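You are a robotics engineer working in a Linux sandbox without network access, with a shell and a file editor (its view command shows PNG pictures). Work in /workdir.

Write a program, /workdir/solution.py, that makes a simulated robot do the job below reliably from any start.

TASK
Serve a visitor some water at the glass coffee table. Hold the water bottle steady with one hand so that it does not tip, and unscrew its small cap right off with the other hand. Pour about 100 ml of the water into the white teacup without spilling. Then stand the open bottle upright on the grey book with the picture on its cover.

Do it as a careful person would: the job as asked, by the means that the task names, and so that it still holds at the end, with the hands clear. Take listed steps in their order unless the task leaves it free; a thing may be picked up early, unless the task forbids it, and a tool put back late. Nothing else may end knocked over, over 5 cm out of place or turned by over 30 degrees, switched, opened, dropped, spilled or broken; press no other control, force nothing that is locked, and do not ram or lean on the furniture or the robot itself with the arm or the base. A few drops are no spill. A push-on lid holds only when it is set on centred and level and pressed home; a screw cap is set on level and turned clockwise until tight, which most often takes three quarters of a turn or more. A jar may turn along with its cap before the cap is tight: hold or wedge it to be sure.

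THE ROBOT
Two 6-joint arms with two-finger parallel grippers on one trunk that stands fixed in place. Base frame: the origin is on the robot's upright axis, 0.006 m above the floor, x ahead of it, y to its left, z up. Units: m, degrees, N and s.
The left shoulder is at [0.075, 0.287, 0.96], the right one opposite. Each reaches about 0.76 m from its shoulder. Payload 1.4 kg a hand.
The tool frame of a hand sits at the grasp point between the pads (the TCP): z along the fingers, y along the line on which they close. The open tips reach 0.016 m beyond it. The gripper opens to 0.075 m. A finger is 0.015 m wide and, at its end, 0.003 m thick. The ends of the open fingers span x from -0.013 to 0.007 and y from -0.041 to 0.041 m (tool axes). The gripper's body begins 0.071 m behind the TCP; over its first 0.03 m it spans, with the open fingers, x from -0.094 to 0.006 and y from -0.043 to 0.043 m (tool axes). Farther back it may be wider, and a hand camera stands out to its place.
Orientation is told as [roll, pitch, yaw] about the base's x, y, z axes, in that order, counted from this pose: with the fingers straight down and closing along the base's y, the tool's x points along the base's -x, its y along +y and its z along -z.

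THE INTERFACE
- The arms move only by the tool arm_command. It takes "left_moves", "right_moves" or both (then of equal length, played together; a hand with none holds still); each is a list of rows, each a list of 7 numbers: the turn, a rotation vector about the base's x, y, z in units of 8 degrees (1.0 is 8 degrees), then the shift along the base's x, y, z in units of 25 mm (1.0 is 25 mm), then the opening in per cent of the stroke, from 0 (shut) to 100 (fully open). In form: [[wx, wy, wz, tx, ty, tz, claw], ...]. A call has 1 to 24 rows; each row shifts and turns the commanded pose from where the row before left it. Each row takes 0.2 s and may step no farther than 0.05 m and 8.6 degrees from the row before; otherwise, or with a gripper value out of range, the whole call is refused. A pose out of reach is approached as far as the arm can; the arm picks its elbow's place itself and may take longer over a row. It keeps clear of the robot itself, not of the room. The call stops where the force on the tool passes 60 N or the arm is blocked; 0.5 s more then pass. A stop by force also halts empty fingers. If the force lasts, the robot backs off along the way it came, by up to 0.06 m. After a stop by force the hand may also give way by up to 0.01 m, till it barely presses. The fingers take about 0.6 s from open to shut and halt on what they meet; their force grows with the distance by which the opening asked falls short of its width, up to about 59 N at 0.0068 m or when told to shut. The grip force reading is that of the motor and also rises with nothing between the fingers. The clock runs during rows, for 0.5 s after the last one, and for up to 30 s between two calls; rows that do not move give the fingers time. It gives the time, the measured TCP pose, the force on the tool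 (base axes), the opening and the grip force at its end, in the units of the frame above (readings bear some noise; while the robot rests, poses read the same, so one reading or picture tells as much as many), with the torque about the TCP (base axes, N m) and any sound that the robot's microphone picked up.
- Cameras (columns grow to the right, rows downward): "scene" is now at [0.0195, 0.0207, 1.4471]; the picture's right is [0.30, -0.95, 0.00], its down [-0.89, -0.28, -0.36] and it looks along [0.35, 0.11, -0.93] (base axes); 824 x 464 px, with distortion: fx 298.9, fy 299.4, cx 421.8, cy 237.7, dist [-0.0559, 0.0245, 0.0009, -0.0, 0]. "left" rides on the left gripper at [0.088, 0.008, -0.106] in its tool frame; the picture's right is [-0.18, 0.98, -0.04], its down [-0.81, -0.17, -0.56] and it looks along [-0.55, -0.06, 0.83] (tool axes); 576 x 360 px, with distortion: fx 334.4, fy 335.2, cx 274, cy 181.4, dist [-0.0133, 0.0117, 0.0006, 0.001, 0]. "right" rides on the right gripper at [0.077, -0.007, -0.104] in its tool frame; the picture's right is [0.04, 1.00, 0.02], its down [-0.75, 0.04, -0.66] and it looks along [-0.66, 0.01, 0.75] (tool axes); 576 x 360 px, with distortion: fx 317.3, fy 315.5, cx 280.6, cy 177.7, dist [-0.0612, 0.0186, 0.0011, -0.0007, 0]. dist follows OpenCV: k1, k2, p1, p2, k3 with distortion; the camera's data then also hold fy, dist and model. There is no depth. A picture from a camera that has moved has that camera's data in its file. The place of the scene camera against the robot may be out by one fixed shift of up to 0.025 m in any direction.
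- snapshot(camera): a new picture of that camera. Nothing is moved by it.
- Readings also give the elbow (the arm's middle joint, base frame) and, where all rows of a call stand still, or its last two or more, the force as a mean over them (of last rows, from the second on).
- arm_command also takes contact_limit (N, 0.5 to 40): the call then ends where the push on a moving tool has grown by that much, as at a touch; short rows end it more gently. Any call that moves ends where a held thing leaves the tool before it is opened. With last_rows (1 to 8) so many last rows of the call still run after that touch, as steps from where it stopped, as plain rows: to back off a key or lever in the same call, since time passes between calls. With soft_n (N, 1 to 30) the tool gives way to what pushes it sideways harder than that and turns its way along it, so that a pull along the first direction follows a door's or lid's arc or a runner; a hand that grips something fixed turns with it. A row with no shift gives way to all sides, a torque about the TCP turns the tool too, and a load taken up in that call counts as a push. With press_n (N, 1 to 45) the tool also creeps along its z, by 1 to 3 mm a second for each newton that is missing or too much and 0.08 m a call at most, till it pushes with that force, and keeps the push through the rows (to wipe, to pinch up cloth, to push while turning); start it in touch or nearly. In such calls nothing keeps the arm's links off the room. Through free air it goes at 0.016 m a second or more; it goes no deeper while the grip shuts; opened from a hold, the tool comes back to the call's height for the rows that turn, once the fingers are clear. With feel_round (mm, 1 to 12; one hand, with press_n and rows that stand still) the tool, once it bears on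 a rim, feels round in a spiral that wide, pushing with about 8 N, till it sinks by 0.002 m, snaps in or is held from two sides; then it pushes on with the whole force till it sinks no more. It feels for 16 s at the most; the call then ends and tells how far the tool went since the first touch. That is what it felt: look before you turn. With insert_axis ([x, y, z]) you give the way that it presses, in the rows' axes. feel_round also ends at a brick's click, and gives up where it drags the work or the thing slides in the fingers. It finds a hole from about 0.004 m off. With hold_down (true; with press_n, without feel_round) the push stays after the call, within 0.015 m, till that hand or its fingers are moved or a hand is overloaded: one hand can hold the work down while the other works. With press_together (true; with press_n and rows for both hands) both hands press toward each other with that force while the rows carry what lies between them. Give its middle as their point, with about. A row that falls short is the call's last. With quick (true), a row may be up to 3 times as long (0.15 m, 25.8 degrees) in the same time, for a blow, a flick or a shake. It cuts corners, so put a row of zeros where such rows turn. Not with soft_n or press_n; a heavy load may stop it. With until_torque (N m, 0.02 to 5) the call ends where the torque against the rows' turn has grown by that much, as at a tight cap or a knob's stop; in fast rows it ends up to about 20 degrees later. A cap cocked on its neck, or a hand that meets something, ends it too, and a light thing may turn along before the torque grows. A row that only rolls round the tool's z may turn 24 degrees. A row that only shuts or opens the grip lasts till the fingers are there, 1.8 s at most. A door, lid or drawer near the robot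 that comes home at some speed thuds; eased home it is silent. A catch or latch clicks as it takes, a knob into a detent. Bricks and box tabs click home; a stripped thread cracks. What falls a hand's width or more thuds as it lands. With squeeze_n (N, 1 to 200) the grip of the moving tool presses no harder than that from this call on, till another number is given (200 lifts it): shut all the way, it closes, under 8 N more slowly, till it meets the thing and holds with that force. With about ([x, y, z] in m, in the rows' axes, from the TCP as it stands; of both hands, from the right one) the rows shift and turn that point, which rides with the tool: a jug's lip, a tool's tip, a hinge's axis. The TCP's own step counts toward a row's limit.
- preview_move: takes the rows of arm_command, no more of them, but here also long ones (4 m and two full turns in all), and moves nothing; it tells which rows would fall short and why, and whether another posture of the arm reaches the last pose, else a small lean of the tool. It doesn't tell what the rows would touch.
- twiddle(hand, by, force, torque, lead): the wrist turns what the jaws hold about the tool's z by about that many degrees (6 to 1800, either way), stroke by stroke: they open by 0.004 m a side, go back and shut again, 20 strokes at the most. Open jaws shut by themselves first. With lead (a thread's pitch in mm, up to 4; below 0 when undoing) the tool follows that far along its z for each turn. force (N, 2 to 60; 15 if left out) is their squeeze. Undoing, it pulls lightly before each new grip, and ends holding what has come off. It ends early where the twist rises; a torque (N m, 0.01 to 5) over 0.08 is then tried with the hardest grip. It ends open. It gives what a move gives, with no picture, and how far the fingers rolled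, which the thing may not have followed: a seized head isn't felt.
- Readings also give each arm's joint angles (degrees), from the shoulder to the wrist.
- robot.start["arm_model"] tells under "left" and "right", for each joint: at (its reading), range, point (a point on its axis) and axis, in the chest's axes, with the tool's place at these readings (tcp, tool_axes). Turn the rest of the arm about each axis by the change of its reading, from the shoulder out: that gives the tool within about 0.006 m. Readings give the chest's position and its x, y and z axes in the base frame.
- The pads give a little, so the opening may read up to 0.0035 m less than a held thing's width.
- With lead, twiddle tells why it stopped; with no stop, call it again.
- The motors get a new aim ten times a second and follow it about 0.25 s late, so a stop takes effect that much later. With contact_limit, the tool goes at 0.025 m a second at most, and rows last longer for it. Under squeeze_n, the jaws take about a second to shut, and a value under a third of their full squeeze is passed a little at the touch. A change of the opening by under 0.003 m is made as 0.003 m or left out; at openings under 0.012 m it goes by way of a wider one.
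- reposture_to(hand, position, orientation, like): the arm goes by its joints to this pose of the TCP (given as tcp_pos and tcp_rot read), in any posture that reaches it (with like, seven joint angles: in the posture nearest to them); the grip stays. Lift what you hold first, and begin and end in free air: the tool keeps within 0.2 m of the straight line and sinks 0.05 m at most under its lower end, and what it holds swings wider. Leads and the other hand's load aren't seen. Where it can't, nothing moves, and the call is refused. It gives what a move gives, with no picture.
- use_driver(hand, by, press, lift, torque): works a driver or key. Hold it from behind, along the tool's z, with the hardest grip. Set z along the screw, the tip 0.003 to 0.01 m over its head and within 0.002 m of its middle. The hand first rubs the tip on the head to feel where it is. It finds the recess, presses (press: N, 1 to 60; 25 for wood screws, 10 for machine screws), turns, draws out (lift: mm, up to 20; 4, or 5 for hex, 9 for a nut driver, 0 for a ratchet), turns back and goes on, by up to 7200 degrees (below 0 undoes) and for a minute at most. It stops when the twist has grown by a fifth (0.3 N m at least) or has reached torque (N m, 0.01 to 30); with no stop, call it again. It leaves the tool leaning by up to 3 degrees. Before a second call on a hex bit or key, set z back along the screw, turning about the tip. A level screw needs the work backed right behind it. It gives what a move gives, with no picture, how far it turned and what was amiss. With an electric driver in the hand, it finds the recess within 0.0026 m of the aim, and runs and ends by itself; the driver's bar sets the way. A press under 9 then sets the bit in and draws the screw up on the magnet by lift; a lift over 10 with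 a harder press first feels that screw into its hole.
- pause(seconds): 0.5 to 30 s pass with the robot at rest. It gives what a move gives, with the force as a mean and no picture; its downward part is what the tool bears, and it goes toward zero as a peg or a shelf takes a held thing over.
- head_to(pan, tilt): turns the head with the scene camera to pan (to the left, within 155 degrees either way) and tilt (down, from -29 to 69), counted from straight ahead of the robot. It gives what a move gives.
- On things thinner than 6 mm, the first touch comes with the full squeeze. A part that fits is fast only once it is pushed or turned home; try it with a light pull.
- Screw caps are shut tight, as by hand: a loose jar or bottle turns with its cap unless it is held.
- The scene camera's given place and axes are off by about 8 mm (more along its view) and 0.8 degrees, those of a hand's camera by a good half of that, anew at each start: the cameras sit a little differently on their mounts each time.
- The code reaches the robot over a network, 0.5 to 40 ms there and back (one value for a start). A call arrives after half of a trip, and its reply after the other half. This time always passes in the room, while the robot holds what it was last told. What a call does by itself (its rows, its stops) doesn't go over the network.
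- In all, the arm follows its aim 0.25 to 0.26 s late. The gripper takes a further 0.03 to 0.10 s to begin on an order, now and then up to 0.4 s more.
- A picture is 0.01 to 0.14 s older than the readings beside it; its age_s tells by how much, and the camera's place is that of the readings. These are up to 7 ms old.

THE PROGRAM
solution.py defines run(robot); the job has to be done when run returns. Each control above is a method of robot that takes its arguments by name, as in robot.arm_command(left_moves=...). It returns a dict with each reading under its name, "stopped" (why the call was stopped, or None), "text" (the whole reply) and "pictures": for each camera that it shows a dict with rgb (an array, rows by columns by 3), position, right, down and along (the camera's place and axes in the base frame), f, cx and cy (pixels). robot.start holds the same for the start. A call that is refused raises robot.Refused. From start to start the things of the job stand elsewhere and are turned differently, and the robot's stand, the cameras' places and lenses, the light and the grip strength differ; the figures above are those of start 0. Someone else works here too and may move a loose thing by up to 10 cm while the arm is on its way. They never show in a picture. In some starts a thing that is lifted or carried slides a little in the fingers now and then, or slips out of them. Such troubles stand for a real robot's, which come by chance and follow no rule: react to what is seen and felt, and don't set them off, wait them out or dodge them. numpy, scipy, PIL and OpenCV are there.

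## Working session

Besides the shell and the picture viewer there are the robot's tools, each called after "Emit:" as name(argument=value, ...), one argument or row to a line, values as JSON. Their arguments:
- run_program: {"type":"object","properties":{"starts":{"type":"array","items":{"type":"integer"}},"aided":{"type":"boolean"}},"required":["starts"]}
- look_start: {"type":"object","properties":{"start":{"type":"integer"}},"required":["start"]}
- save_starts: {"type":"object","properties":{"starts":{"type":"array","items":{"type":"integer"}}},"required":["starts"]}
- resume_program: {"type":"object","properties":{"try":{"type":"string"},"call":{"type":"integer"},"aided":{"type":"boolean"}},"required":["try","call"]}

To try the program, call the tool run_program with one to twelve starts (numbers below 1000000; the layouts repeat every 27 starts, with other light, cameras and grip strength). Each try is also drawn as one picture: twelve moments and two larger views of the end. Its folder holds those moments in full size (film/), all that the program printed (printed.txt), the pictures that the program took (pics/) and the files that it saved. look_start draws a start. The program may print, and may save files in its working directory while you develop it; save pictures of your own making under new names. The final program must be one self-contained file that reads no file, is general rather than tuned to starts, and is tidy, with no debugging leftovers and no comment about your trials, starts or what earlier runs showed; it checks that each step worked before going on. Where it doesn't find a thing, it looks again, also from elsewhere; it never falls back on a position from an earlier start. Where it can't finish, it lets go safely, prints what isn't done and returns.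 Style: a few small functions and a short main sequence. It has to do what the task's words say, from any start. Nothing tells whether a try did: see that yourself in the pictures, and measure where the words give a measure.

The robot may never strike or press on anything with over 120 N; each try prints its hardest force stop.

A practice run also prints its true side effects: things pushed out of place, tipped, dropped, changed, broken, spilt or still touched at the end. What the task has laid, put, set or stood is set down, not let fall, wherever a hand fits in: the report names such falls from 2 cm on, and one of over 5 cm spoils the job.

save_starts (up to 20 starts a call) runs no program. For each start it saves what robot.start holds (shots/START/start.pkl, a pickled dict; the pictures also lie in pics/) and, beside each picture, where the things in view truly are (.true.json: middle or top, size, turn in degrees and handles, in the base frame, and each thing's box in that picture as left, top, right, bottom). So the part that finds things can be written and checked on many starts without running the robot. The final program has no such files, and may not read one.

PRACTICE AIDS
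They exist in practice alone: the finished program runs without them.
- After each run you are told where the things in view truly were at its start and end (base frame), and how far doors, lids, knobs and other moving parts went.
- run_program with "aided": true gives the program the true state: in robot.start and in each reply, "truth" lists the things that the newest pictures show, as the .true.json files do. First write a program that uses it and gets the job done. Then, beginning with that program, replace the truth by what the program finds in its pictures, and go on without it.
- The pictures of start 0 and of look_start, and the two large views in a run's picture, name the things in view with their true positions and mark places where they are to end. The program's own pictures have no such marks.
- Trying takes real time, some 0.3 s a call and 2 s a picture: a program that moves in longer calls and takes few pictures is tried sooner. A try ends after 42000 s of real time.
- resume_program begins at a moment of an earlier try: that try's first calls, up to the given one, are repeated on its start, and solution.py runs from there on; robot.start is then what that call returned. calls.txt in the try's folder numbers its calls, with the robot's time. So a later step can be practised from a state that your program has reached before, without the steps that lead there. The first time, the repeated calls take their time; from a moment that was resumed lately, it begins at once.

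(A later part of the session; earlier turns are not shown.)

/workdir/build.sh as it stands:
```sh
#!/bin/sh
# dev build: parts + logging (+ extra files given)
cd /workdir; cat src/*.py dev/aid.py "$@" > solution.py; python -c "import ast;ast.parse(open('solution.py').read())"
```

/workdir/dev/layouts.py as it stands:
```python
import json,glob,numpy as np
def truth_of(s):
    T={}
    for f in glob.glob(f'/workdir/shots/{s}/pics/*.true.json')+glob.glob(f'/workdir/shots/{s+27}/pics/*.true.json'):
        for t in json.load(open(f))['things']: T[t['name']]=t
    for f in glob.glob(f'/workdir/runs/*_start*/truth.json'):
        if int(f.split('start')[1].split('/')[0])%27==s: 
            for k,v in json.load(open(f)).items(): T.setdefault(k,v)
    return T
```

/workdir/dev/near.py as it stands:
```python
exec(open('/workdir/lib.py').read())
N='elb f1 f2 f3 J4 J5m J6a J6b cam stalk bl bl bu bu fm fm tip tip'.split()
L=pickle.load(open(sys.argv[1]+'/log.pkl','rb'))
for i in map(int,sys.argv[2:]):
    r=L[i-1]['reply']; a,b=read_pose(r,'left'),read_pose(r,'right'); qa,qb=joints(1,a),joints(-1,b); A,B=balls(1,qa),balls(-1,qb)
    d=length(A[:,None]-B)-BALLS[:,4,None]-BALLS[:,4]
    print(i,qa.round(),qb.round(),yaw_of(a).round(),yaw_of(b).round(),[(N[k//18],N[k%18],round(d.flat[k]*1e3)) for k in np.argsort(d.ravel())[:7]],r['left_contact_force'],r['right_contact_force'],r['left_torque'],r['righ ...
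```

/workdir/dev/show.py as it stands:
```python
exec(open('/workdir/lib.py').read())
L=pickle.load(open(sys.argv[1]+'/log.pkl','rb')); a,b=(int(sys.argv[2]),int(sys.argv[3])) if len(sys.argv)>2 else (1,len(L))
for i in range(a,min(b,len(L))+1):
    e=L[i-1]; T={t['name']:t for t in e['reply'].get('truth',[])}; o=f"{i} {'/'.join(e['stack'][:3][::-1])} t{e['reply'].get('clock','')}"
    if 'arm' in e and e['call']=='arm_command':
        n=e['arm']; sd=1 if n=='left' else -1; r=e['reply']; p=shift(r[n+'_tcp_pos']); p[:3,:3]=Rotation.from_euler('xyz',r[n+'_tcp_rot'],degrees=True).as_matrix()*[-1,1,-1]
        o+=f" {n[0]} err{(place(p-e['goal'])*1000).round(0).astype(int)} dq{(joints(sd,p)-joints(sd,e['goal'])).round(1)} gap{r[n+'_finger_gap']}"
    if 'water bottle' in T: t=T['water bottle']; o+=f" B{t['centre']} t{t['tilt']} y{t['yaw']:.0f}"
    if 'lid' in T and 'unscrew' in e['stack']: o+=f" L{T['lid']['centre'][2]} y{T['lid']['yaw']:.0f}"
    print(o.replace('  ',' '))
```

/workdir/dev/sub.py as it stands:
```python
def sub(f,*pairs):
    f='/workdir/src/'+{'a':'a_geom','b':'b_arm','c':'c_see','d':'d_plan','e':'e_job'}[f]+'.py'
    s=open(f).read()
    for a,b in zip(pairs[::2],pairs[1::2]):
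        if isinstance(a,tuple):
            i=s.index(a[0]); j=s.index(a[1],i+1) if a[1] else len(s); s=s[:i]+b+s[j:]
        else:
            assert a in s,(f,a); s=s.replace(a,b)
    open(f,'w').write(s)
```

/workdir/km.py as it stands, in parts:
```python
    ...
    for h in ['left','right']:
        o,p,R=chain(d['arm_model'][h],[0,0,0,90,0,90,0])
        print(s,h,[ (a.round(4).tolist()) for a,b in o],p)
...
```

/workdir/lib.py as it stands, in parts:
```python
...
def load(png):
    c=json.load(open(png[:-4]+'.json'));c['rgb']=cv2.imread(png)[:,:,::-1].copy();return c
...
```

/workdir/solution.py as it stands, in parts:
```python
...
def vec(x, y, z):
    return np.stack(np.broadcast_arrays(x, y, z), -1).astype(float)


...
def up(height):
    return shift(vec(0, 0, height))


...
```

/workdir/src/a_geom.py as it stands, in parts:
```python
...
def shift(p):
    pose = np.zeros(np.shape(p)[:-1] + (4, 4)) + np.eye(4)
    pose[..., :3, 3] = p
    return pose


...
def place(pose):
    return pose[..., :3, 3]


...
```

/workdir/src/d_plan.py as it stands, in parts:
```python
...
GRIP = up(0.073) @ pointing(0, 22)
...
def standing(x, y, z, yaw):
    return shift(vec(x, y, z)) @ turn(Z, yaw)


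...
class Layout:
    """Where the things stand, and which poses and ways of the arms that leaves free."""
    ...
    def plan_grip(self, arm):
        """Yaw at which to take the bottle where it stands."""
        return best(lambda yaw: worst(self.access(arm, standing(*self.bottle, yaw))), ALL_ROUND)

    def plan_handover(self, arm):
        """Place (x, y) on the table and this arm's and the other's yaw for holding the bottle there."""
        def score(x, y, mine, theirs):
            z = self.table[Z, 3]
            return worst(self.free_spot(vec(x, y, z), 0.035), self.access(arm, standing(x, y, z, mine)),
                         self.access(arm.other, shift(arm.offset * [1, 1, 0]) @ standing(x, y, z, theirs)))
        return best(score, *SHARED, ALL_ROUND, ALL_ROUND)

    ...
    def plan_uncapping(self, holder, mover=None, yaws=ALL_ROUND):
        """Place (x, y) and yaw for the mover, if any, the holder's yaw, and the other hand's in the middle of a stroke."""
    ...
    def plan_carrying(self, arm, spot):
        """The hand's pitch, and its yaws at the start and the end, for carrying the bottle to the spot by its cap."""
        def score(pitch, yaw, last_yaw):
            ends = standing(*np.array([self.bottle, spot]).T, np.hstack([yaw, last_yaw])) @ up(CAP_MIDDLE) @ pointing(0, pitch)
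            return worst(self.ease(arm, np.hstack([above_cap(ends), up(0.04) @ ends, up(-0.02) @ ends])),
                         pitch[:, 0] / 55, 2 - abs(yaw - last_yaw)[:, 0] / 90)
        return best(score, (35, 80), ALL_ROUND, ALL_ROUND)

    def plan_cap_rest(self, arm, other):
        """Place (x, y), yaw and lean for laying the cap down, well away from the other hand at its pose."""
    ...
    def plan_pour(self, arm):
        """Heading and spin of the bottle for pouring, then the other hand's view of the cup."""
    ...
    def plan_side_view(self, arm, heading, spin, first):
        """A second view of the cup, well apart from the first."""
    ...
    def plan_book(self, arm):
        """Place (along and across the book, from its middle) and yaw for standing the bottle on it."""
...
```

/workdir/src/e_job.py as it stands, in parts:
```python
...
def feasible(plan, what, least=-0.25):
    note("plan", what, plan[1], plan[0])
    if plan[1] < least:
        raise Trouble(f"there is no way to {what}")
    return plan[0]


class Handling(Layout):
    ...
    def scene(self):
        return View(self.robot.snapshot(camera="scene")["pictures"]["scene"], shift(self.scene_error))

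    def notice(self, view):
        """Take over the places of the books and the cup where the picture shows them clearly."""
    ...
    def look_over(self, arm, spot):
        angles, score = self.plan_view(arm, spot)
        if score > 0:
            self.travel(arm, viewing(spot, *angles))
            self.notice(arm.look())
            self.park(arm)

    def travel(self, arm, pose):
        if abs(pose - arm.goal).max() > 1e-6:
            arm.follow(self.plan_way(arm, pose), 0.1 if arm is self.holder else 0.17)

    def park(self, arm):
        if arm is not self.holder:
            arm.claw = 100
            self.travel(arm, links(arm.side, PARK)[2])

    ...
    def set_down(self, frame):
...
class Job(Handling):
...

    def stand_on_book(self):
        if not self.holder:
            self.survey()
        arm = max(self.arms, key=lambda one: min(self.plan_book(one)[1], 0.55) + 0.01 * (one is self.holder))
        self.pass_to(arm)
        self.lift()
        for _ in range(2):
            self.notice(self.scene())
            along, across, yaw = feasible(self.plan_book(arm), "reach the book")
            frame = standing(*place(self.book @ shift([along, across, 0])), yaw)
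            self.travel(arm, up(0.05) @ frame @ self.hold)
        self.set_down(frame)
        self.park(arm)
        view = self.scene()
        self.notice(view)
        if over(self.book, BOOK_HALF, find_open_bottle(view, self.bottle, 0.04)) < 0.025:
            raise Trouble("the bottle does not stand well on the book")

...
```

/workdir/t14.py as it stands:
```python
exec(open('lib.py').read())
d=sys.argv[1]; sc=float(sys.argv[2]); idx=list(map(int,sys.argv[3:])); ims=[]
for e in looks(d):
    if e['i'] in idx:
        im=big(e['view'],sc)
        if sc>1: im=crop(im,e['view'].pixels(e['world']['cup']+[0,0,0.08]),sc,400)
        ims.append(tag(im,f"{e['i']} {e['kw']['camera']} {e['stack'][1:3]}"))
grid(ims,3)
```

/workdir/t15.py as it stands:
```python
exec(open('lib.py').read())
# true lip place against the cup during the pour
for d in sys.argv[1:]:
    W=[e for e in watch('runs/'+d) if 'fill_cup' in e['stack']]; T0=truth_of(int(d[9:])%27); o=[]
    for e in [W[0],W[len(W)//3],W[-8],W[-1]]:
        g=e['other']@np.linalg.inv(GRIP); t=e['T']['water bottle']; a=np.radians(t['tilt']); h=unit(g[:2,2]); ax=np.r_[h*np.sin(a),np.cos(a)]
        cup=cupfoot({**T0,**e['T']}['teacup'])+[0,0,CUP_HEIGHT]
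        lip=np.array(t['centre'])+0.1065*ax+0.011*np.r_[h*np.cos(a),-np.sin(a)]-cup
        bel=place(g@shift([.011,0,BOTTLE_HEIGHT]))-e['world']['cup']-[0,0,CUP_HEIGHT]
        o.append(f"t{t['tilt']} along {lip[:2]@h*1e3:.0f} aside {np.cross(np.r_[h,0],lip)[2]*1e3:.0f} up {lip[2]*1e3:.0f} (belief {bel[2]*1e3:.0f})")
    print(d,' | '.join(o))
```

```bash
cd /workdir && python - <<'E'
import pickle,re
s=pickle.load(open('/workdir/shots/0/start.pkl','rb'))
print(re.findall(r"'range': (\[.*?\]+)",str(s['arm_model']['right'])))
exec(open('/workdir/dev/sub.py').read())
sub('e',('        for _ in range(2):\n            self.notice','        self.park(arm)\n        view'),'''        self.travel(arm, up(0.08) @ self.spot_on_book() @ self.hold)
        self.set_down(self.spot_on_book())
''',
'    def stand_on_book','''    def spot_on_book(self):
        self.notice(self.scene())
        along, across, yaw = feasible(self.plan_book(self.holder), "reach the book")
        return standing(*place(self.book @ shift([along, across, 0])), yaw)

    def stand_on_book''')
E
cat > t8.py <<'E'
exec(open('lib.py').read())
class A: pass
L,R=A(),A(); L.side,R.side,L.other,R.other,L.name,R.name=1,-1,R,L,'L','R'
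L.offset,R.offset=vec(.01,.011,0),vec(.01,-.011,0)
D=pickle.load(open('dev/layouts.pkl','rb'))
def one(s):
    w=Layout(); w.__dict__.update({k:v for k,v in D[s].items() if k!='hold'})
    g=[w.plan_grip(a)[1] for a in (L,R)]; m=(L,R)[int(np.argmax(g))]
    o=f"{s:2} grip{np.round(g,1)} ho{w.plan_handover(L)[1]:.1f}"
    for a in (L,R):
        (x,y,_,yaw,_),sc=w.plan_uncapping(a,a); ip=w.plan_uncapping(a)[1]; b=w.bottle; cr=w.plan_cap_rest(a.other,standing(x,y,b[2],yaw)@GRIP)[1]
        p,ps=w.plan_pour(a); sv=w.plan_side_view(a,p[0],p[1],p[2:])[1] if ps>0 else 0
        o+=f" |{a.name} inpl {ip:.1f} unc {sc:.1f} rest {cr:.1f} pour {ps:.1f} side {sv:.1f} book {w.plan_book(a)[1]:.1f}"
        if max(g)<0.45: o+=f" carry {max(w.plan_carrying(k,vec(x,y,b[2]))[1] for k in (L,R)):.2f}"
    return o
import multiprocessing as mp
with mp.Pool(2) as p: print('\n'.join(p.map(one,[int(a) for a in sys.argv[1:]] or range(27))))
E
time timeout 560 python t8.py
```

```text
['[[-148.0, 173.0]']
 0 grip[0.9 0. ] ho1.0 |L inpl 0.9 unc 1.0 rest 1.1 pour 0.9 side 1.1 book -1.1 |R inpl -0.1 unc 1.0 rest 1.0 pour -1.2 side 0.0 book 0.7
 1 grip[ 0.9 -0.7] ho0.7 |L inpl -2.1 unc 0.4 rest 1.0 pour 1.1 side 1.0 book 0.5 |R inpl -0.7 unc 0.7 rest 0.8 pour -7.9 side 0.0 book 0.9
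 2 grip[-7.8 -1. ] ho0.2 |L inpl -7.5 unc 0.1 rest 1.1 pour 1.1 side 1.1 book -7.6 carry 0.05 |R inpl -5.4 unc -0.1 rest -0.6 pour 1.1 side 1.1 book 0.5 carry 0.06
 3 grip[ 0.9 -9.3] ho0.7 |L inpl -8.3 unc 0.6 rest 1.1 pour 0.9 side 0.9 book 0.6 |R inpl -8.9 unc 0.7 rest 1.1 pour -9.8 side 0.0 book 0.9
 4 grip[ 0. -9.] ho0.6 |L inpl -6.9 unc 0.6 rest 0.5 pour 1.1 side 1.1 book -6.1 carry 1.06 |R inpl -8.6 unc 0.8 rest 1.0 pour 0.7 side 1.1 book 0.9 carry 1.06
 5 grip[0.9 0.8] ho1.0 |L inpl 0.8 unc 0.9 rest 0.8 pour 1.1 side 1.0 book 0.0 |R inpl 0.1 unc 1.0 rest 0.8 pour -5.7 side 0.0 book 0.7
 6 grip[  0.2 -10.1] ho0.1 |L inpl -8.9 unc 0.1 rest 0.7 pour 1.0 side 0.9 book 0.9 carry 1.07 |R inpl -9.7 unc 0.0 rest 1.1 pour -9.0 side 0.0 book 0.9 carry 1.07
 7 grip[-0.5  0.2] ho0.9 |L inpl -2.1 unc 0.8 rest 1.0 pour 1.1 side 1.0 book -6.7 carry 1.04 |R inpl -2.4 unc 0.4 rest 0.6 pour 0.8 side 1.0 book 0.9 carry 1.04
 8 grip[-0.9  0.9] ho0.9 |L inpl -0.8 unc 0.8 rest 1.0 pour 1.1 side 1.1 book -9.9 |R inpl -2.9 unc 0.8 rest 0.4 pour 0.9 side 1.1 book 0.9
 9 grip[0.3 0.9] ho0.5 |L inpl 0.3 unc 0.5 rest 1.0 pour 1.1 side 1.1 book -9.2 |R inpl -0.5 unc 0.5 rest 0.5 pour 1.1 side 1.1 book 0.9
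10 grip[ 0.9 -6.4] ho1.0 |L inpl -4.3 unc 0.8 rest 0.8 pour 1.1 side 1.1 book -3.3 |R inpl -6.0 unc 0.8 rest 1.0 pour -0.0 side 0.0 book 0.9
11 grip[ 0.9 -2.4] ho0.9 |L inpl -3.0 unc 0.8 rest 0.7 pour 1.0 side 1.0 book 0.4 |R inpl -2.2 unc 0.8 rest 1.1 pour -9.0 side 0.0 book 0.9
12 grip[ 0.8 -1.7] ho1.0 |L inpl -3.2 unc 0.9 rest 0.9 pour 1.0 side 0.9 book -3.9 |R inpl -1.7 unc 0.9 rest 1.0 pour -9.4 side 0.0 book 0.9
13 grip[ 0.9 -1.9] ho0.6 |L inpl -3.0 unc 0.3 rest 0.7 pour 1.0 side 1.0 book 0.5 |R inpl -1.8 unc 0.6 rest 0.9 pour -9.2 side 0.0 book 0.9
14 grip[-9.3  0.6] ho0.6 |L inpl -8.8 unc 0.5 rest 1.1 pour 1.1 side 1.1 book -10.3 |R inpl -7.7 unc 0.5 rest 0.4 pour 1.1 side 1.1 book 0.9
15 grip[-5.5 -0.3] ho0.9 |L inpl -5.3 unc 0.7 rest 1.0 pour 1.1 side 1.0 book -8.1 carry 1.03 |R inpl -3.8 unc 0.7 rest 0.4 pour -7.6 side 0.0 book 0.9 carry 1.03
16 grip[-0.   0.9] ho0.8 |L inpl -0.0 unc 0.6 rest 1.0 pour 1.1 side 1.0 book -9.1 |R inpl -1.3 unc 0.9 rest 0.2 pour -3.0 side 0.0 book 0.9
17 grip[-1.7  0.9] ho0.2 |L inpl -1.6 unc 0.2 rest 1.1 pour -8.3 side 0.0 book 0.8 |R inpl -3.2 unc 0.5 rest 0.3 pour 1.0 side 1.0 book 0.9
18 grip[-5.5  0.9] ho0.9 |L inpl -5.3 unc 0.8 rest 0.8 pour 1.0 side 1.1 book -7.6 |R inpl -3.8 unc 0.8 rest 0.8 pour -4.1 side 0.0 book 0.9
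19 grip[0.8 0.5] ho0.8 |L inpl 0.8 unc 0.9 rest 1.1 pour 1.1 side 1.1 book -0.3 |R inpl 0.4 unc 0.9 rest 1.0 pour -5.6 side 0.0 book 0.9
20 grip[ 0.8 -0.3] ho0.8 |L inpl -1.7 unc 0.8 rest 0.7 pour 1.1 side 1.1 book -4.8 |R inpl -0.2 unc 0.9 rest 0.9 pour -3.7 side 0.0 book 0.9
21 grip[-0.7 -7.9] ho0.9 |L inpl -5.5 unc 0.8 rest 1.0 pour 1.1 side 1.0 book -6.4 carry 1.02 |R inpl -7.6 unc 0.8 rest 0.5 pour -5.8 side 0.0 book 0.9 carry 1.02
22 grip[-0.2  0.7] ho0.9 |L inpl -0.4 unc 1.0 rest 1.1 pour 1.1 side 1.1 book -2.7 |R inpl -1.8 unc 0.8 rest 1.1 pour 1.0 side 1.1 book 0.9
23 grip[-6.6  0.9] ho0.2 |L inpl -6.3 unc 0.2 rest 1.1 pour 1.1 side 1.1 book -10.7 |R inpl -4.1 unc 0.2 rest -0.2 pour 1.1 side 1.1 book 0.9
24 grip[-8.7  0.1] ho0.7 |L inpl -8.4 unc 0.5 rest 0.7 pour 0.2 side 1.1 book -9.0 carry 1.05 |R inpl -6.7 unc 0.5 rest 0.8 pour -7.3 side 0.0 book 0.9 carry 1.05
25 grip[-6.3  0.7] ho0.9 |L inpl -5.9 unc 0.7 rest 1.1 pour 1.1 side 1.0 book -10.3 |R inpl -4.5 unc 0.4 rest 0.6 pour 1.1 side 1.1 book 0.9
26 grip[0.8 0.1] ho1.0 |L inpl -2.0 unc 0.9 rest 1.1 pour 0.8 side 1.1 book -6.5 |R inpl -1.0 unc 0.8 rest 1.0 pour -7.6 side 0.0 book 0.9
real	2m24.717s
user	4m4.392s
sys	0m17.034s
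```

```bash
cd /workdir && python - <<'E'
import pickle,re
s=pickle.load(open('/workdir/shots/0/start.pkl','rb'))
print(str(s['arm_model']['right']['range']))
E
./build.sh
```

```text
[[-148.0, 173.0], [-88.0, 118.0], [0.0, 0.0], [2.0, 175.0], [-88.0, 88.0], [2.0, 178.0], [-118.0, 118.0]]
```

Emit:
run_program(
  starts=[0,17,2,6,23,24],
  aided=true,
)

```text
start 0: the program ran to its end; ended at 431 s after 261 calls; force stops 0; side effects: none; picture: runs/026_start0/film.png
truly, at the start (base frame, m): water bottle middle [0.359, -0.099, 0.513], turned 45.0 degrees; teacup middle [0.275, 0.244, 0.438], turned -9.0 degrees; grey design book middle [0.361, -0.368, 0.459], turned -94.0 degrees; lid middle [0.359, -0.099, 0.617], turned 45.0 degrees; grey design book cover middle [0.362, -0.368, 0.469], turned to -0.0 degrees (shut 0.0, open 175.0); black photo book cover middle [0.374, -0.344, 0.445], turned to -0.0 degrees (shut 0.0, open 175.0); black photo book middle [0.376, -0.344, 0.427], turned 86.0 degrees; glass coffee table middle [0.372, -0.178, 0.205], turned -94.0 degrees
truly, at the end (base frame, m): water bottle middle [0.395, -0.382, 0.577], turned -118.0 degrees; teacup middle [0.275, 0.244, 0.438], turned -9.0 degrees; grey design book middle [0.361, -0.368, 0.459], turned -94.0 degrees
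truly, parts that move: grey design book cover turns from 0 (shut) to 175 (open) degrees: -0 at the start, -0 to -0 on the way, -0 at the end; black photo book cover turns from 0 (shut) to 175 (open) degrees: -0 at the start, -0 to -0 on the way, -0 at the end
The cup holds about 95 ml. All done.

start 17: the program ran to its end; ended at 420 s after 263 calls; force stops 0; side effects: water bottle is still touched; picture: runs/026_start17/film.png
truly, at the start (base frame, m): water bottle middle [0.492, -0.127, 0.522], turned -42.0 degrees; teacup middle [0.561, -0.246, 0.447], turned 170.0 degrees; grey design book middle [0.364, 0.173, 0.466], turned 96.0 degrees; lid middle [0.492, -0.127, 0.626], turned -42.0 degrees; grey design book cover middle [0.362, 0.173, 0.476], turned to -0.0 degrees (shut 0.0, open 175.0); black photo book cover middle [0.357, 0.182, 0.453], turned to -0.0 degrees (shut 0.0, open 175.0); black photo book middle [0.355, 0.182, 0.435], turned -83.0 degrees; glass coffee table middle [0.397, 0.003, 0.214], turned 96.0 degrees
truly, at the end (base frame, m): water bottle middle [0.575, -0.309, 0.522], turned 18.0 degrees; teacup middle [0.563, -0.234, 0.447], turned 177.0 degrees; grey design book middle [0.364, 0.173, 0.466], turned 96.0 degrees; glass coffee table middle [0.397, 0.003, 0.214], turned 96.0 degrees
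truly, parts that move: grey design book cover turns from 0 (shut) to 175 (open) degrees: -0 at the start, -0 to -0 on the way, -0 at the end; black photo book cover turns from 0 (shut) to 175 (open) degrees: -0 at the start, -0 to -0 on the way, -0 at the end
Trouble while opening the bottle: the left arm was stopped: out of reach
Trouble while clearing away: the left arm was stopped: out of reach
Trouble while clearing away: the right arm was stopped: out of reach
Aiming by one view: the cup is not where it was
Trouble while pouring the water: the bottle's neck is not over the cup
Trouble while clearing away: the right arm was stopped: out of reach
Trouble while clearing away: the right arm has no clear way
Trouble while pouring the water: the right arm has no clear way
Trouble while clearing away: the right arm has no clear way
Trouble while clearing away: the right arm has no clear way
Trouble while pouring the water: the right arm has no clear way
Trouble while clearing away: the right arm has no clear way
Trouble while clearing away: the right arm has no clear way
Trouble while pouring the water: the right arm has no clear way
Trouble while clearing away: the right arm has no clear way
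Trouble while clearing away: the right arm has no clear way
Trouble while pouring the water: the right arm has no clear way
Trouble while clearing away: the right arm has no clear way
Trouble while clearing away: the right arm has no clear way
Trouble while pouring the water: the right arm has no clear way
Trouble while clearing away: the right arm has no clear way
Trouble while clearing away: the right arm has no clear way
Trouble while pouring the water: the right arm has no clear way
Trouble while clearing away: the right arm has no clear way
Trouble while clearing away: the right arm has no clear way
The cup holds about 0 ml. Not done: pouring the water, standing the bottle on the book

start 2: the program ran to its end; ended at 442 s after 278 calls; force stops 0; side effects: none; picture: runs/026_start2/film.png
truly, at the start (base frame, m): water bottle middle [0.286, -0.32, 0.512], turned -156.0 degrees; teacup middle [0.353, 0.0, 0.437], turned 111.0 degrees; lid middle [0.286, -0.32, 0.616], turned -156.0 degrees; grey design book cover middle [0.06, -0.54, 0.473], turned to -0.0 degrees (shut 0.0, open 175.0); glass coffee table middle [0.194, -0.408, 0.204], turned -136.0 degrees
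truly, at the end (base frame, m): water bottle middle [0.023, -0.609, 0.581], turned 97.0 degrees; teacup middle [0.353, 0.0, 0.437], turned 111.0 degrees; grey design book middle [0.061, -0.542, 0.461], turned 39.0 degrees
truly, parts that move: grey design book cover turns from 0 (shut) to 175 (open) degrees: -0 at the start, -0 to -0 on the way, -0 at the end; black photo book cover turns from 0 (shut) to 175 (open) degrees: -0 at the start, -0 to -0 on the way, -0 at the end
The cup holds about 102 ml. All done.

start 6: the program ran to its end; ended at 860 s after 460 calls; force stops 0; side effects: none; picture: runs/026_start6/film.png
truly, at the start (base frame, m): water bottle middle [0.592, 0.211, 0.51], turned 51.0 degrees; teacup middle [0.356, 0.413, 0.434], turned 108.0 degrees; grey design book middle [0.591, -0.026, 0.459], turned 105.0 degrees; lid middle [0.592, 0.211, 0.613], turned 51.0 degrees
truly, at the end (base frame, m): water bottle middle [0.42, -0.135, 0.51], turned 50.0 degrees; teacup middle [0.356, 0.413, 0.434], turned 108.0 degrees; grey design book middle [0.591, -0.026, 0.459], turned 105.0 degrees
truly, parts that move: grey design book cover turns from 0 (shut) to 175 (open) degrees: -0 at the start, -0 to -0 on the way, -0 at the end; black photo book cover turns from 0 (shut) to 175 (open) degrees: -0 at the start, -0 to -0 on the way, -0 at the end
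Trouble while opening the bottle: the left arm was stopped: out of reach
Trouble while opening the bottle: the left arm was stopped: out of reach
Trouble while opening the bottle: the left arm was stopped: out of reach
Trouble while opening the bottle: the left arm was stopped: out of reach
Trouble while opening the bottle: the left arm was stopped: out of reach
Trouble while opening the bottle: the left arm was stopped: out of reach
Trouble while opening the bottle: the left arm was stopped: out of reach
Trouble while opening the bottle: the left arm was stopped: out of reach
The cup holds about 0 ml. Not done: opening the bottle, pouring the water, standing the bottle on the book

start 23: the program ran to its end; ended at 528 s after 340 calls; force stops 0; side effects: none; picture: runs/026_start23/film.png
truly, at the start (base frame, m): water bottle middle [0.461, -0.185, 0.511], turned 121.0 degrees; teacup middle [0.405, 0.029, 0.436], turned 22.0 degrees; grey design book middle [0.511, -0.515, 0.459], turned -153.0 degrees; lid middle [0.461, -0.185, 0.615], turned 121.0 degrees; grey design book cover middle [0.512, -0.516, 0.47], turned to -0.0 degrees (shut 0.0, open 175.0)
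truly, at the end (base frame, m): water bottle middle [0.514, -0.548, 0.578], turned 126.0 degrees; teacup middle [0.405, 0.029, 0.436], turned 22.0 degrees; grey design book middle [0.511, -0.515, 0.459], turned -153.0 degrees
truly, parts that move: grey design book cover turns from 0 (shut) to 175 (open) degrees: -0 at the start, -0 to -0 on the way, -0 at the end; black photo book cover turns from 0 (shut) to 175 (open) degrees: -0 at the start, -0 to -0 on the way, -0 at the end
Trouble while pouring the water: the cup is not where it was
Trouble while pouring the water: the bottle has slipped in the hand
Aiming by one view: the cup is not where it was
The cup holds about 95 ml. All done.

start 24: the program ran to its end; ended at 365 s after 255 calls; force stops 0; side effects: none; picture: runs/026_start24/film.png
truly, at the start (base frame, m): water bottle middle [0.597, -0.136, 0.515], turned -134.0 degrees; teacup middle [0.626, 0.117, 0.44], turned -49.0 degrees; grey design book middle [0.654, -0.378, 0.463], turned -95.0 degrees; lid middle [0.597, -0.136, 0.619], turned -134.0 degrees; grey design book cover middle [0.656, -0.378, 0.474], turned to -0.0 degrees (shut 0.0, open 175.0); black photo book cover middle [0.637, -0.392, 0.449], turned to -0.0 degrees (shut 0.0, open 175.0); black photo book middle [0.635, -0.392, 0.43], turned -95.0 degrees
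truly, at the end (base frame, m): water bottle middle [0.528, -0.001, 0.515], turned -104.0 degrees; teacup middle [0.626, 0.117, 0.44], turned -49.0 degrees; grey design book middle [0.654, -0.378, 0.463], turned -95.0 degrees
truly, parts that move: grey design book cover turns from 0 (shut) to 175 (open) degrees: -0 at the start, -0 to -0 on the way, -0 at the end; black photo book cover turns from 0 (shut) to 175 (open) degrees: -0 at the start, -0 to -0 on the way, -0 at the end
Aiming by one view: the cup is not where it was
Trouble while standing the bottle on the book: there is no way to take the bottle
Trouble while standing the bottle on the book: there is no way to take the bottle
Trouble while standing the bottle on the book: there is no way to take the bottle
Trouble while standing the bottle on the book: there is no way to take the bottle
Trouble while standing the bottle on the book: there is no way to take the bottle
Trouble while standing the bottle on the book: there is no way to take the bottle
Trouble while standing the bottle on the book: there is no way to take the bottle
Trouble while standing the bottle on the book: there is no way to take the bottle
The cup holds about 101 ml. Not done: standing the bottle on the book
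```

```bash
cd /workdir; for s in 17 6; do echo == $s; grep "plan\|TROUBLE\|!!\|slipped\|aim\|moved" runs/026_start$s/notes.txt | head -24 | cut -c1-420; done; python t15.py 026_start0 026_start2 026_start23 026_start24
```

```text
== 17
25 plan reach the bottle with both hands 0.5103 [  0.4053  -0.0629  80.1346  85.4577 -45.2818]
46 plan reach the bottle with both hands 0.4678 [  0.4098  -0.0607  52.4385  79.5101 -45.9346]
59 plan reach the cap 0.5456 [   0.4102   -0.0563 -180.       79.5101  -45.5606]
80 !! None ['left hand out of reach, approached as far as the arm can: row 3 (row 3: the arm would meet the other arm; short by 0.005 m and 0.0 degrees)']
80 TROUBLE opening the bottle the left arm was stopped: out of reach
82 !! None ['left hand out of reach, approached as far as the arm can: row 1 (row 1: the arm would meet the other arm; short by 0.007 m and 0.0 degrees)']
87 !! None ['right hand out of reach, approached as far as the arm can: row 6 (row 6: the arm would meet the other arm; short by 0.009 m and 1.0 degrees)']
93 plan reach the bottle with both hands 0.5033 [   0.4096   -0.0438 -148.4333   75.6218  -62.7681]
116 plan reach the cap 0.5305 [  0.4131  -0.0439  87.4603  75.6218 -63.1584]
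185 plan lay the cap down 0.4084 [  0.5346   0.4017  -2.6782 -13.3617]
200 plan pour into the cup 0.9657 [ 85.244  -26.9369 -77.5277  51.1471   0.3491  74.9154]
209 cup moved [ 0.0031 -0.0109  0.    ]
210 plan look from the side 1.0508 [-33.4042  20.       0.3433  -0.5142]
216 aim 0.67 0.83 [ 3. -4. -3.] [ 0.17 -0.83 -0.53]
216 aimed [ 0.002  -0.0012 -0.0009]
218 aim 0.59 0.83 [-0. -3. -2.] [ 0.15 -0.83 -0.53]
220 aim 0.54 0.83 [-1.  3.  2.] [ 0.15 -0.83 -0.54]
222 aim 0.5 0.83 [ 1. -2. -1.] [ 0.16 -0.82 -0.54]
224 aim 0.5 0.82 [-2.  8.  5.] [ 0.16 -0.82 -0.55]
226 aim 0.5 0.83 [-1.  7.  4.] [ 0.16 -0.82 -0.55]
228 aim 0.38 0.82 [ 1. -2. -1.] [ 0.15 -0.82 -0.56]
230 TROUBLE pouring the water the bottle's neck is not over the cup
262 !! None ['right hand out of reach, approached as far as the arm can: row 1 (row 1: joint 2 at its end (1 is at the shoulder); short by 0.009 m and 1.0 degrees)']
263 TROUBLE pouring the water the right arm has no clear way
== 6
7 plan reach the bottle with both hands 0.1326 [  0.4191  -0.1299 -61.3249 -58.8755  47.1466]
7 plan reach the bottle 1.0484 [ 55.0868 -38.8368 -38.8475]
36 plan reach the bottle with both hands -0.0156 [  0.4252  -0.1353 -95.1424 -50.3553  81.2485]
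47 !! None ["left hand out of reach, approached as far as the arm can: row 5 (row 5: the arm would meet the robot's body; short by 0.004 m and 0.0 degrees)"]
47 TROUBLE opening the bottle the left arm was stopped: out of reach
57 plan reach the bottle with both hands 0.1326 [  0.4191  -0.1299 -61.3249 -58.8755  47.1466]
57 plan reach the bottle 1.0818 [ 80.     -34.8239 -34.8672]
90 plan reach the bottle with both hands 0.1819 [  0.4231  -0.1279  45.7041 -49.8922  82.1643]
104 !! None ["left hand out of reach, approached as far as the arm can: row 5 (row 5: the arm would meet the robot's body; short by 0.004 m and 0.0 degrees)"]
104 TROUBLE opening the bottle the left arm was stopped: out of reach
114 plan reach the bottle with both hands 0.1326 [  0.4191  -0.1299 -61.3249 -58.8755  47.1466]
114 plan reach the bottle 1.0818 [ 80.     -34.8239 -34.8672]
144 plan reach the bottle with both hands 0.1535 [   0.4231   -0.1293 -102.2104  -50.273    82.0643]
158 !! None ["left hand out of reach, approached as far as the arm can: row 5 (row 5: the arm would meet the robot's body; short by 0.004 m and 0.0 degrees)"]
158 TROUBLE opening the bottle the left arm was stopped: out of reach
168 plan reach the bottle with both hands 0.1326 [  0.4191  -0.1299 -61.3249 -58.8755  47.1466]
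168 plan reach the bottle 1.0818 [80.     -4.6078 -4.6452]
202 plan reach the bottle with both hands 0.2231 [  0.425   -0.1242  32.194  -49.9518  82.464 ]
216 !! None ["left hand out of reach, approached as far as the arm can: row 5 (row 5: the arm would meet the robot's body; short by 0.004 m and 0.0 degrees)"]
216 TROUBLE opening the bottle the left arm was stopped: out of reach
226 plan reach the bottle with both hands 0.1326 [  0.4191  -0.1299 -61.3249 -58.8755  47.1466]
226 plan reach the bottle 1.0818 [80.     26.1271 26.1215]
261 plan reach the bottle with both hands 0.2778 [  0.4254  -0.1208 -21.8826 -49.9948  82.6209]
276 !! None ["left hand out of reach, approached as far as the arm can: row 4 (row 4: the arm would meet the robot's body; short by 0.007 m and 1.0 degrees)"]
026_start0 t56 along -10 aside -7 up 101 (belief 99) | t69 along -9 aside -11 up 56 (belief 56) | t82 along -10 aside -9 up 31 (belief 32) | t84 along -10 aside -10 up 31 (belief 33)
026_start2 t60 along -9 aside -5 up 97 (belief 97) | t72 along -8 aside 2 up 61 (belief 60) | t85 along -9 aside -2 up 33 (belief 32) | t86 along -9 aside -0 up 35 (belief 32)
026_start23 t55 along -12 aside 0 up 98 (belief 102) | t69 along -11 aside -2 up 52 (belief 56) | t82 along -11 aside 3 up 28 (belief 31) | t83 along -12 aside 2 up 30 (belief 34)
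026_start24 t57 along -8 aside -7 up 103 (belief 108) | t71 along -5 aside -6 up 59 (belief 63) | t78 along -6 aside -8 up 37 (belief 42) | t80 along -7 aside -6 up 38 (belief 42)
```

```bash
cd /workdir && for s in 0 2 23 24; do echo == $s; grep -A1 "cup moved" runs/026_start$s/notes.txt | grep moved; awk '/cup moved/{f=1} /tilt/{f=0} f' runs/026_start$s/notes.txt | tail -12 | cut -c1-120; done; grep "plan\|TROUBLE\|set down\|held" runs/026_start24/notes.txt | tail -22 | head -8; grep -B6 TROUBLE runs/026_start23/notes.txt | cut -c1-150
```

```text
== 0
96 cup moved [-0.0073 -0.0293  0.    ]
96 cup moved [-0.0073 -0.0293  0.    ]
97 plan look from the side 1.0546 [80.8629 20.      0.2935 34.1459]
99 rim fit 0.77 [0.2542 0.2532 0.4781]
101 aim 0.73 0.79 [ 12.  25. -10.] [ 0.05  0.99 -0.09]
103 rim fit 0.91 [0.2593 0.2515 0.481 ]
105 aim 0.65 0.91 [ 13.  37. -12.] [-0.4   0.59 -0.7 ]
105 aimed [ 0.0139  0.0324 -0.0104]
107 water 0.005 43
== 2
118 cup moved [-0.0068 -0.      0.    ]
118 cup moved [-0.0068 -0.      0.    ]
119 plan look from the side 1.0421 [-5.0449 53.9698  0.2807 28.1264]
121 rim fit 0.95 [ 0.3518 -0.0085  0.4736]
123 aim 0.76 0.95 [ 11.   5. -12.] [ 0.74  0.05 -0.67]
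125 rim fit 0.87 [ 0.3507 -0.016   0.4774]
127 aim 0.73 0.91 [  3.   9. -11.] [ 0.19  0.73 -0.65]
127 aimed [ 0.0022  0.0042 -0.006 ]
129 water 0.006 6
== 23
117 cup moved [-0.0024 -0.0003  0.    ]
215 cup moved [0.0338 0.0182 0.    ]
208 hold 0.74 [0.6] [0.7]
211 hold 0.59 [3.5] [1.9]
214 rim fit 0.78 [0.3946 0.027  0.473 ]
215 cup moved [0.0338 0.0182 0.    ]
216 plan look from the side 1.0591 [-105.6822   21.7231    0.2749  -16.8246]
218 rim fit 0.65 [0.3925 0.03   0.469 ]
218 rim fit 0.66 [0.3925 0.0286 0.4679]
218 rim fit 0.22 [ 0.3885 -0.0699  0.48  ]
220 rim fit 0.76 [0.3963 0.0258 0.4738]
222 aim 0.82 0.78 [-17. -16.   5.] [ 0.42 -0.62 -0.66]
222 aimed [-0.0163 -0.0158  0.0046]
224 water 0.005 2
== 24
120 cup moved [-0.0142  0.0002  0.    ]
120 cup moved [-0.0142  0.0002  0.    ]
121 plan look from the side 1.0532 [-9.7954 20.0381  0.3262 59.4986]
123 rim fit 0.39 [0.5592 0.1357 0.4925]
123 rim fit 0.4 [0.595  0.1175 0.4693]
123 rim fit 0.44 [0.5389 0.1431 0.5035]
125 rim fit 0.84 [0.6061 0.1179 0.4499]
127 aim 0.68 0.85 [-6.  1.  6.] [ 0.58  0.49 -0.65]
127 aimed [-0.0038  0.0029  0.0025]
129 water 0.015 2
52 plan reach the cap 0.7016 [  0.4745  -0.0399 112.9433 -49.8255  48.0213]
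95 plan lay the cap down 0.8276 [  0.4642  -0.1602 -12.2532  -5.072 ]
111 plan pour into the cup 0.7668 [-88.1447  47.1797  37.3351  44.8643   0.3967  98.2811]
121 plan look from the side 1.0532 [-9.7954 20.0381  0.3262 59.4986]
219 plan pass the bottle from hand to hand 0.8054 [  0.5115  -0.0034 -20.529   39.7249]
234 set down [ 0.52   -0.0099  0.4226] [ 0.0085 -0.0064  0.0002] 2.3307
239 plan take the bottle -0.9114 [30.5666]
239 TROUBLE standing the bottle on the book there is no way to take the bottle
118 plan look from the side 1.0525 [112.3838  20.4383   0.2474   6.2898]
120 rim fit 0.76 [0.3892 0.017  0.4695]
122 aim 0.86 0.77 [-5.  0. 16.] [-0.28  0.95 -0.1 ]
124 rim fit 0.64 [0.3909 0.0177 0.4602]
124 rim fit 0.23 [ 0.3193 -0.0402  0.4788]
124 rim fit 0.21 [0.3004 0.0443 0.5011]
126 TROUBLE pouring the water the cup is not where it was
--
173 held [ 0.5139 -0.005   0.4029] [-0.0008 -0.      0.0738] 0.06 21.6
173 scene error [ 0.      0.     -0.0215]
174 book 0.4875 [ 0.4955 -0.5431  0.4679]
174 rim fit 0.84 [0.3616 0.0115 0.5013]
174 plan pour into the cup 1.0554 [114.9806  -8.833  -54.3528  55.9971   0.3484 -71.1011]
177 hold 0.23 [5.] [12.9]
177 TROUBLE pouring the water the bottle has slipped in the hand
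```

```bash
cd /workdir && python t14.py runs/026_start17 0.75 76 212 216 228 260 261 >/dev/null; python dev/show.py runs/026_start17 229 264 | awk 'NR<7||NR>24' | cut -c1-150; python dev/near.py runs/026_start17 79 80 82 87; sed -n '/^59 /,/^93 /p' runs/026_start17/notes.txt | cut -c1-110; python dev/show.py runs/026_start17 70 88 | grep err | cut -c1-150
```

```text
229 line/follow/send t369.4 r err[ 9 20 14] dq[ 1. -2.5 1.3 0.9 -4.1 -1.4] gap0.0577 B[0.57, -0.333, 0.54] t54 y20
230 line/follow/send t371.6 r err[10 21 14] dq[ 1.4 -1.2 -0.1 -0.3 -3.7 -0.2] gap0.0577 B[0.573, -0.306, 0.618] t32 y27
231 travel/follow/send t377.0 l err[ 449 -222 -166] dq[ 58.6 34.8 -15.7 -7.5  7.7 -43.1] gap0.0745 B[0.573, -0.306, 0.618] t32 y27
232 travel/follow/send t381.0 l err[ 5  2 -14] dq[ 1.6 1.7 0.3 -0.4 3.3 0.8] gap0.0745 B[0.573, -0.306, 0.618] t32 y27
233 line/follow/send t382.6 r err[13 21 15] dq[ 1.4 -0.9 -0.8 -0.3 -3.7 -0.2] gap0.0577 B[0.576, -0.307, 0.649] t32 y27
234 travel/follow/send t387.0 r err[18 21 21] dq[ 2.5 -0.1  2.5 -15.6 -1.9 10.5] gap0.0577 B[0.552, -0.342, 0.614] t6 y23
253 line/follow/send t408.7 r err[17 21 21] dq[ 2.4 -0.6  3.7 -16.5 -1.9 10.6] gap0.0577 B[0.552, -0.343, 0.538] t6 y23
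254 line/follow/send t409.8 r err[16 21 21] dq[ 2.4 -0.5  3.6 -16.4 -2.  10.5] gap0.0577 B[0.551, -0.343, 0.533] t6 y23
255 line/follow/send t411.0 r err[18 21 21] dq[ 2.4 -0.3  2.9 -16.  -2.  10.4] gap0.0577 B[0.552, -0.343, 0.53] t6 y23
256 line/follow/send t412.1 r err[17 21 20] dq[ 2.4 -0.4  3.2 -16.2 -2.  10.4] gap0.0577 B[0.552, -0.343, 0.525] t6 y23
257 line/follow/send t413.3 r err[19 20 23] dq[ 2.4 -0.7  3.5 -16.8 -2.1 10.6] gap0.0577 B[0.554, -0.344, 0.524] t6 y23
258 line/follow/send t414.4 r err[22 20 27] dq[ 2.4 -1.2  3.8 -16.8 -2.6 10.3] gap0.0577 B[0.556, -0.344, 0.524] t7 y23
259 line/follow/send t415.5 r err[24 20 31] dq[ 2.4 -1.7  4.2 -17.8 -2.9 10.7] gap0.0577 B[0.558, -0.344, 0.524] t8 y24
260 put_down/lower/send t416.9 r err[ 0 23 2] dq[ 2.3  2.6 -0.2 -11.9  0.4 11.2] gap0.0577 B[0.557, -0.324, 0.525] t10 y22
261 let_go/fingers/send t418.4 r err[4 0 7] dq[ 0.1 -0.1 0.2 -2.8 -0.6 0.1] gap0.0745 B[0.575, -0.309, 0.522] t0 y18
262 line/follow/send t419.3 r err[42 51 4] dq[ 4.5 18.9 -20. -37.3 -9.3 31.2] gap0.0745 B[0.575, -0.309, 0.522] t0 y18
263 travel/follow/send t420.4 l err[ 0 -2 3] dq[-0.1 -0.6 0.2 0.1 -0.3 0.2] gap0.0745 B[0.575, -0.309, 0.522] t0 y18
59 scene error [ 0.0008  0.0013 -0.0038]
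59 plan reach the cap 0.5456 [   0.4102   -0.0563 -180.       79.5101  -45.5606]
64 cap fit 0.9193 [ 0.4043 -0.0751  0.6305] [-0.001  -0.005  -0.0052]
66 cap fit 0.9034 [ 0.4029 -0.0761  0.6281] [-0.001  -0.0044 -0.0036]
68 cap fit 0.9021 [ 0.4015 -0.0783  0.6266] [-0.0016 -0.0066 -0.0049]
71 stroke 0.0304 [-0.27  0.06 -0.07] [ 0.0049 -0.0031  0.0021]
72 pull 0.0015 0.0574
79 cap fit 0.8684 [ 0.3991 -0.0919  0.6279] [-0.001  -0.0054 -0.0038]
80 !! None ['left hand out of reach, approached as far as the arm can: row 3 (row 3: the arm would meet the ot
80 TROUBLE opening the bottle the left arm was stopped: out of reach
82 !! None ['left hand out of reach, approached as far as the arm can: row 1 (row 1: the arm would meet the ot
86 label fit 0.63 [ 9.6 -0.4 -2.9] [0.9 4.4]
87 !! None ['right hand out of reach, approached as far as the arm can: row 6 (row 6: the arm would meet the o
93 book 0.8705 [0.3583 0.1793 0.4773]
70 pinch_cap/fingers/send t117.5 l err[ 0 -1 0] dq[-0.1 0.3 -0.5 0.2 -0.2 0.3] gap0.0304 B[0.41, -0.058, 0.522] t0 y49 L0.626 y49
71 unscrew/follow/send t121.9 l err[ 5 -3 2] dq[-0.4 0. -0.5 -0.5 -0.6 -0. ] gap0.0304 B[0.408, -0.06, 0.523] t4 y50 L0.628 y149
72 line/follow/send t123.2 l err[ 3  0 -12] dq[-0.4 1.7 -0.5 -2. -0.3 0.3] gap0.0304 B[0.406, -0.057, 0.523] t4 y51 L0.628 y150
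73 line/follow/send t124.6 l err[ 4 -2 2] dq[-0.3 -0.1 -0.4 -0.1 -0.3 0.4] gap0.0304 B[0.406, -0.057, 0.523] t4 y51 L0.628 y150
74 unscrew/fingers/send t126.1 l err[4 1 3] dq[-0.2 -0.1 -0.4 0.4 0.8 0.1] gap0.0522 B[0.407, -0.06, 0.524] t6 y50 L0.628 y149
75 unscrew/follow/send t130.1 l err[ 2 -1 1] dq[-0. -0. -0.3 -0.1 0.3 0.1] gap0.0522 B[0.407, -0.06, 0.524] t6 y50 L0.628 y146
76 line/follow/send t131.2 l err[ 2 -1 1] dq[-0. -0. -0.3 -0.1 0.3 0.1] gap0.0522 B[0.407, -0.06, 0.524] t6 y50 L0.628 y146
77 pinch_cap/settle/send t132.0 l err[-2 2 -2] dq[ 0.1 0.2 0.1 0.3 0.1 -0.1] gap0.0522 B[0.407, -0.06, 0.524] t6 y50 L0.628 y146
78 pinch_cap/settle/send t132.7 l err[0 1 1] dq[-0.  0.1 -0.3 0.5 0.1 -0.1] gap0.0522 B[0.407, -0.06, 0.524] t6 y50 L0.628 y146
80 line/follow/send t133.9 l err[ 3 10 1] dq[-1. -1.9 3.8 -1.8 -0.1 -0.9] gap0.0522 B[0.407, -0.06, 0.524] t6 y50 L0.628 y146
81 leave_cap/fingers/send t135.3 l err[0 0 0] dq[-0.  0. -0.  0. -0. -0.1] gap0.0522 B[0.407, -0.06, 0.524] t6 y50
82 line/follow/send t136.0 l err[ 0  0 -59] dq[ 0.1 8.7 -3.5 -5.2 -0. -0. ] gap0.0522 B[0.407, -0.06, 0.524] t6 y50
83 let_go/fingers/send t137.6 r err[0 0 0] dq[-0.1 0.1 -0. -0.2 -0.  0.1] gap0.0749 B[0.411, -0.045, 0.522] t0 y54
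84 line/follow/send t139.7 r err[-4 -1 -5] dq[ 0.2 0.7 0.1 -0.8 0.9 1.1] gap0.0749 B[0.41, -0.045, 0.522] t0 y53
85 line/follow/send t142.1 r err[-5 -1 -4] dq[ 0.1 0.7 0.5 -1.4 0.5 0.9] gap0.0749 B[0.41, -0.045, 0.522] t0 y53
87 line/follow/send t144.0 r err[-19 -28 -79] dq[ -3.2 15.8 -2.5 -10.5  0.5 -0.8] gap0.0749 B[0.41, -0.045, 0.522] t0 y53
88 travel/follow/send t150.2 l err[ 295 -208 -164] dq[ 46.  16.9 -0.1 10.1  3.5 -10.7] gap0.0749 B[0.41, -0.045, 0.522] t0 y53Traceback (most recent call last):
  File "/workdir/dev/near.py", line 5, in <module>
    r=L[i-1]['reply']; a,b=read_pose(r,'left'),read_pose(r,'right'); qa,qb=joints(1,a),joints(-1,b); A,B=balls(1,qa),balls(-1,qb)
                           ~~~~~~~~~^^^^^^^^^^
  File "<string>", line 40, in read_pose
KeyError: 'left_tcp_pos'
```

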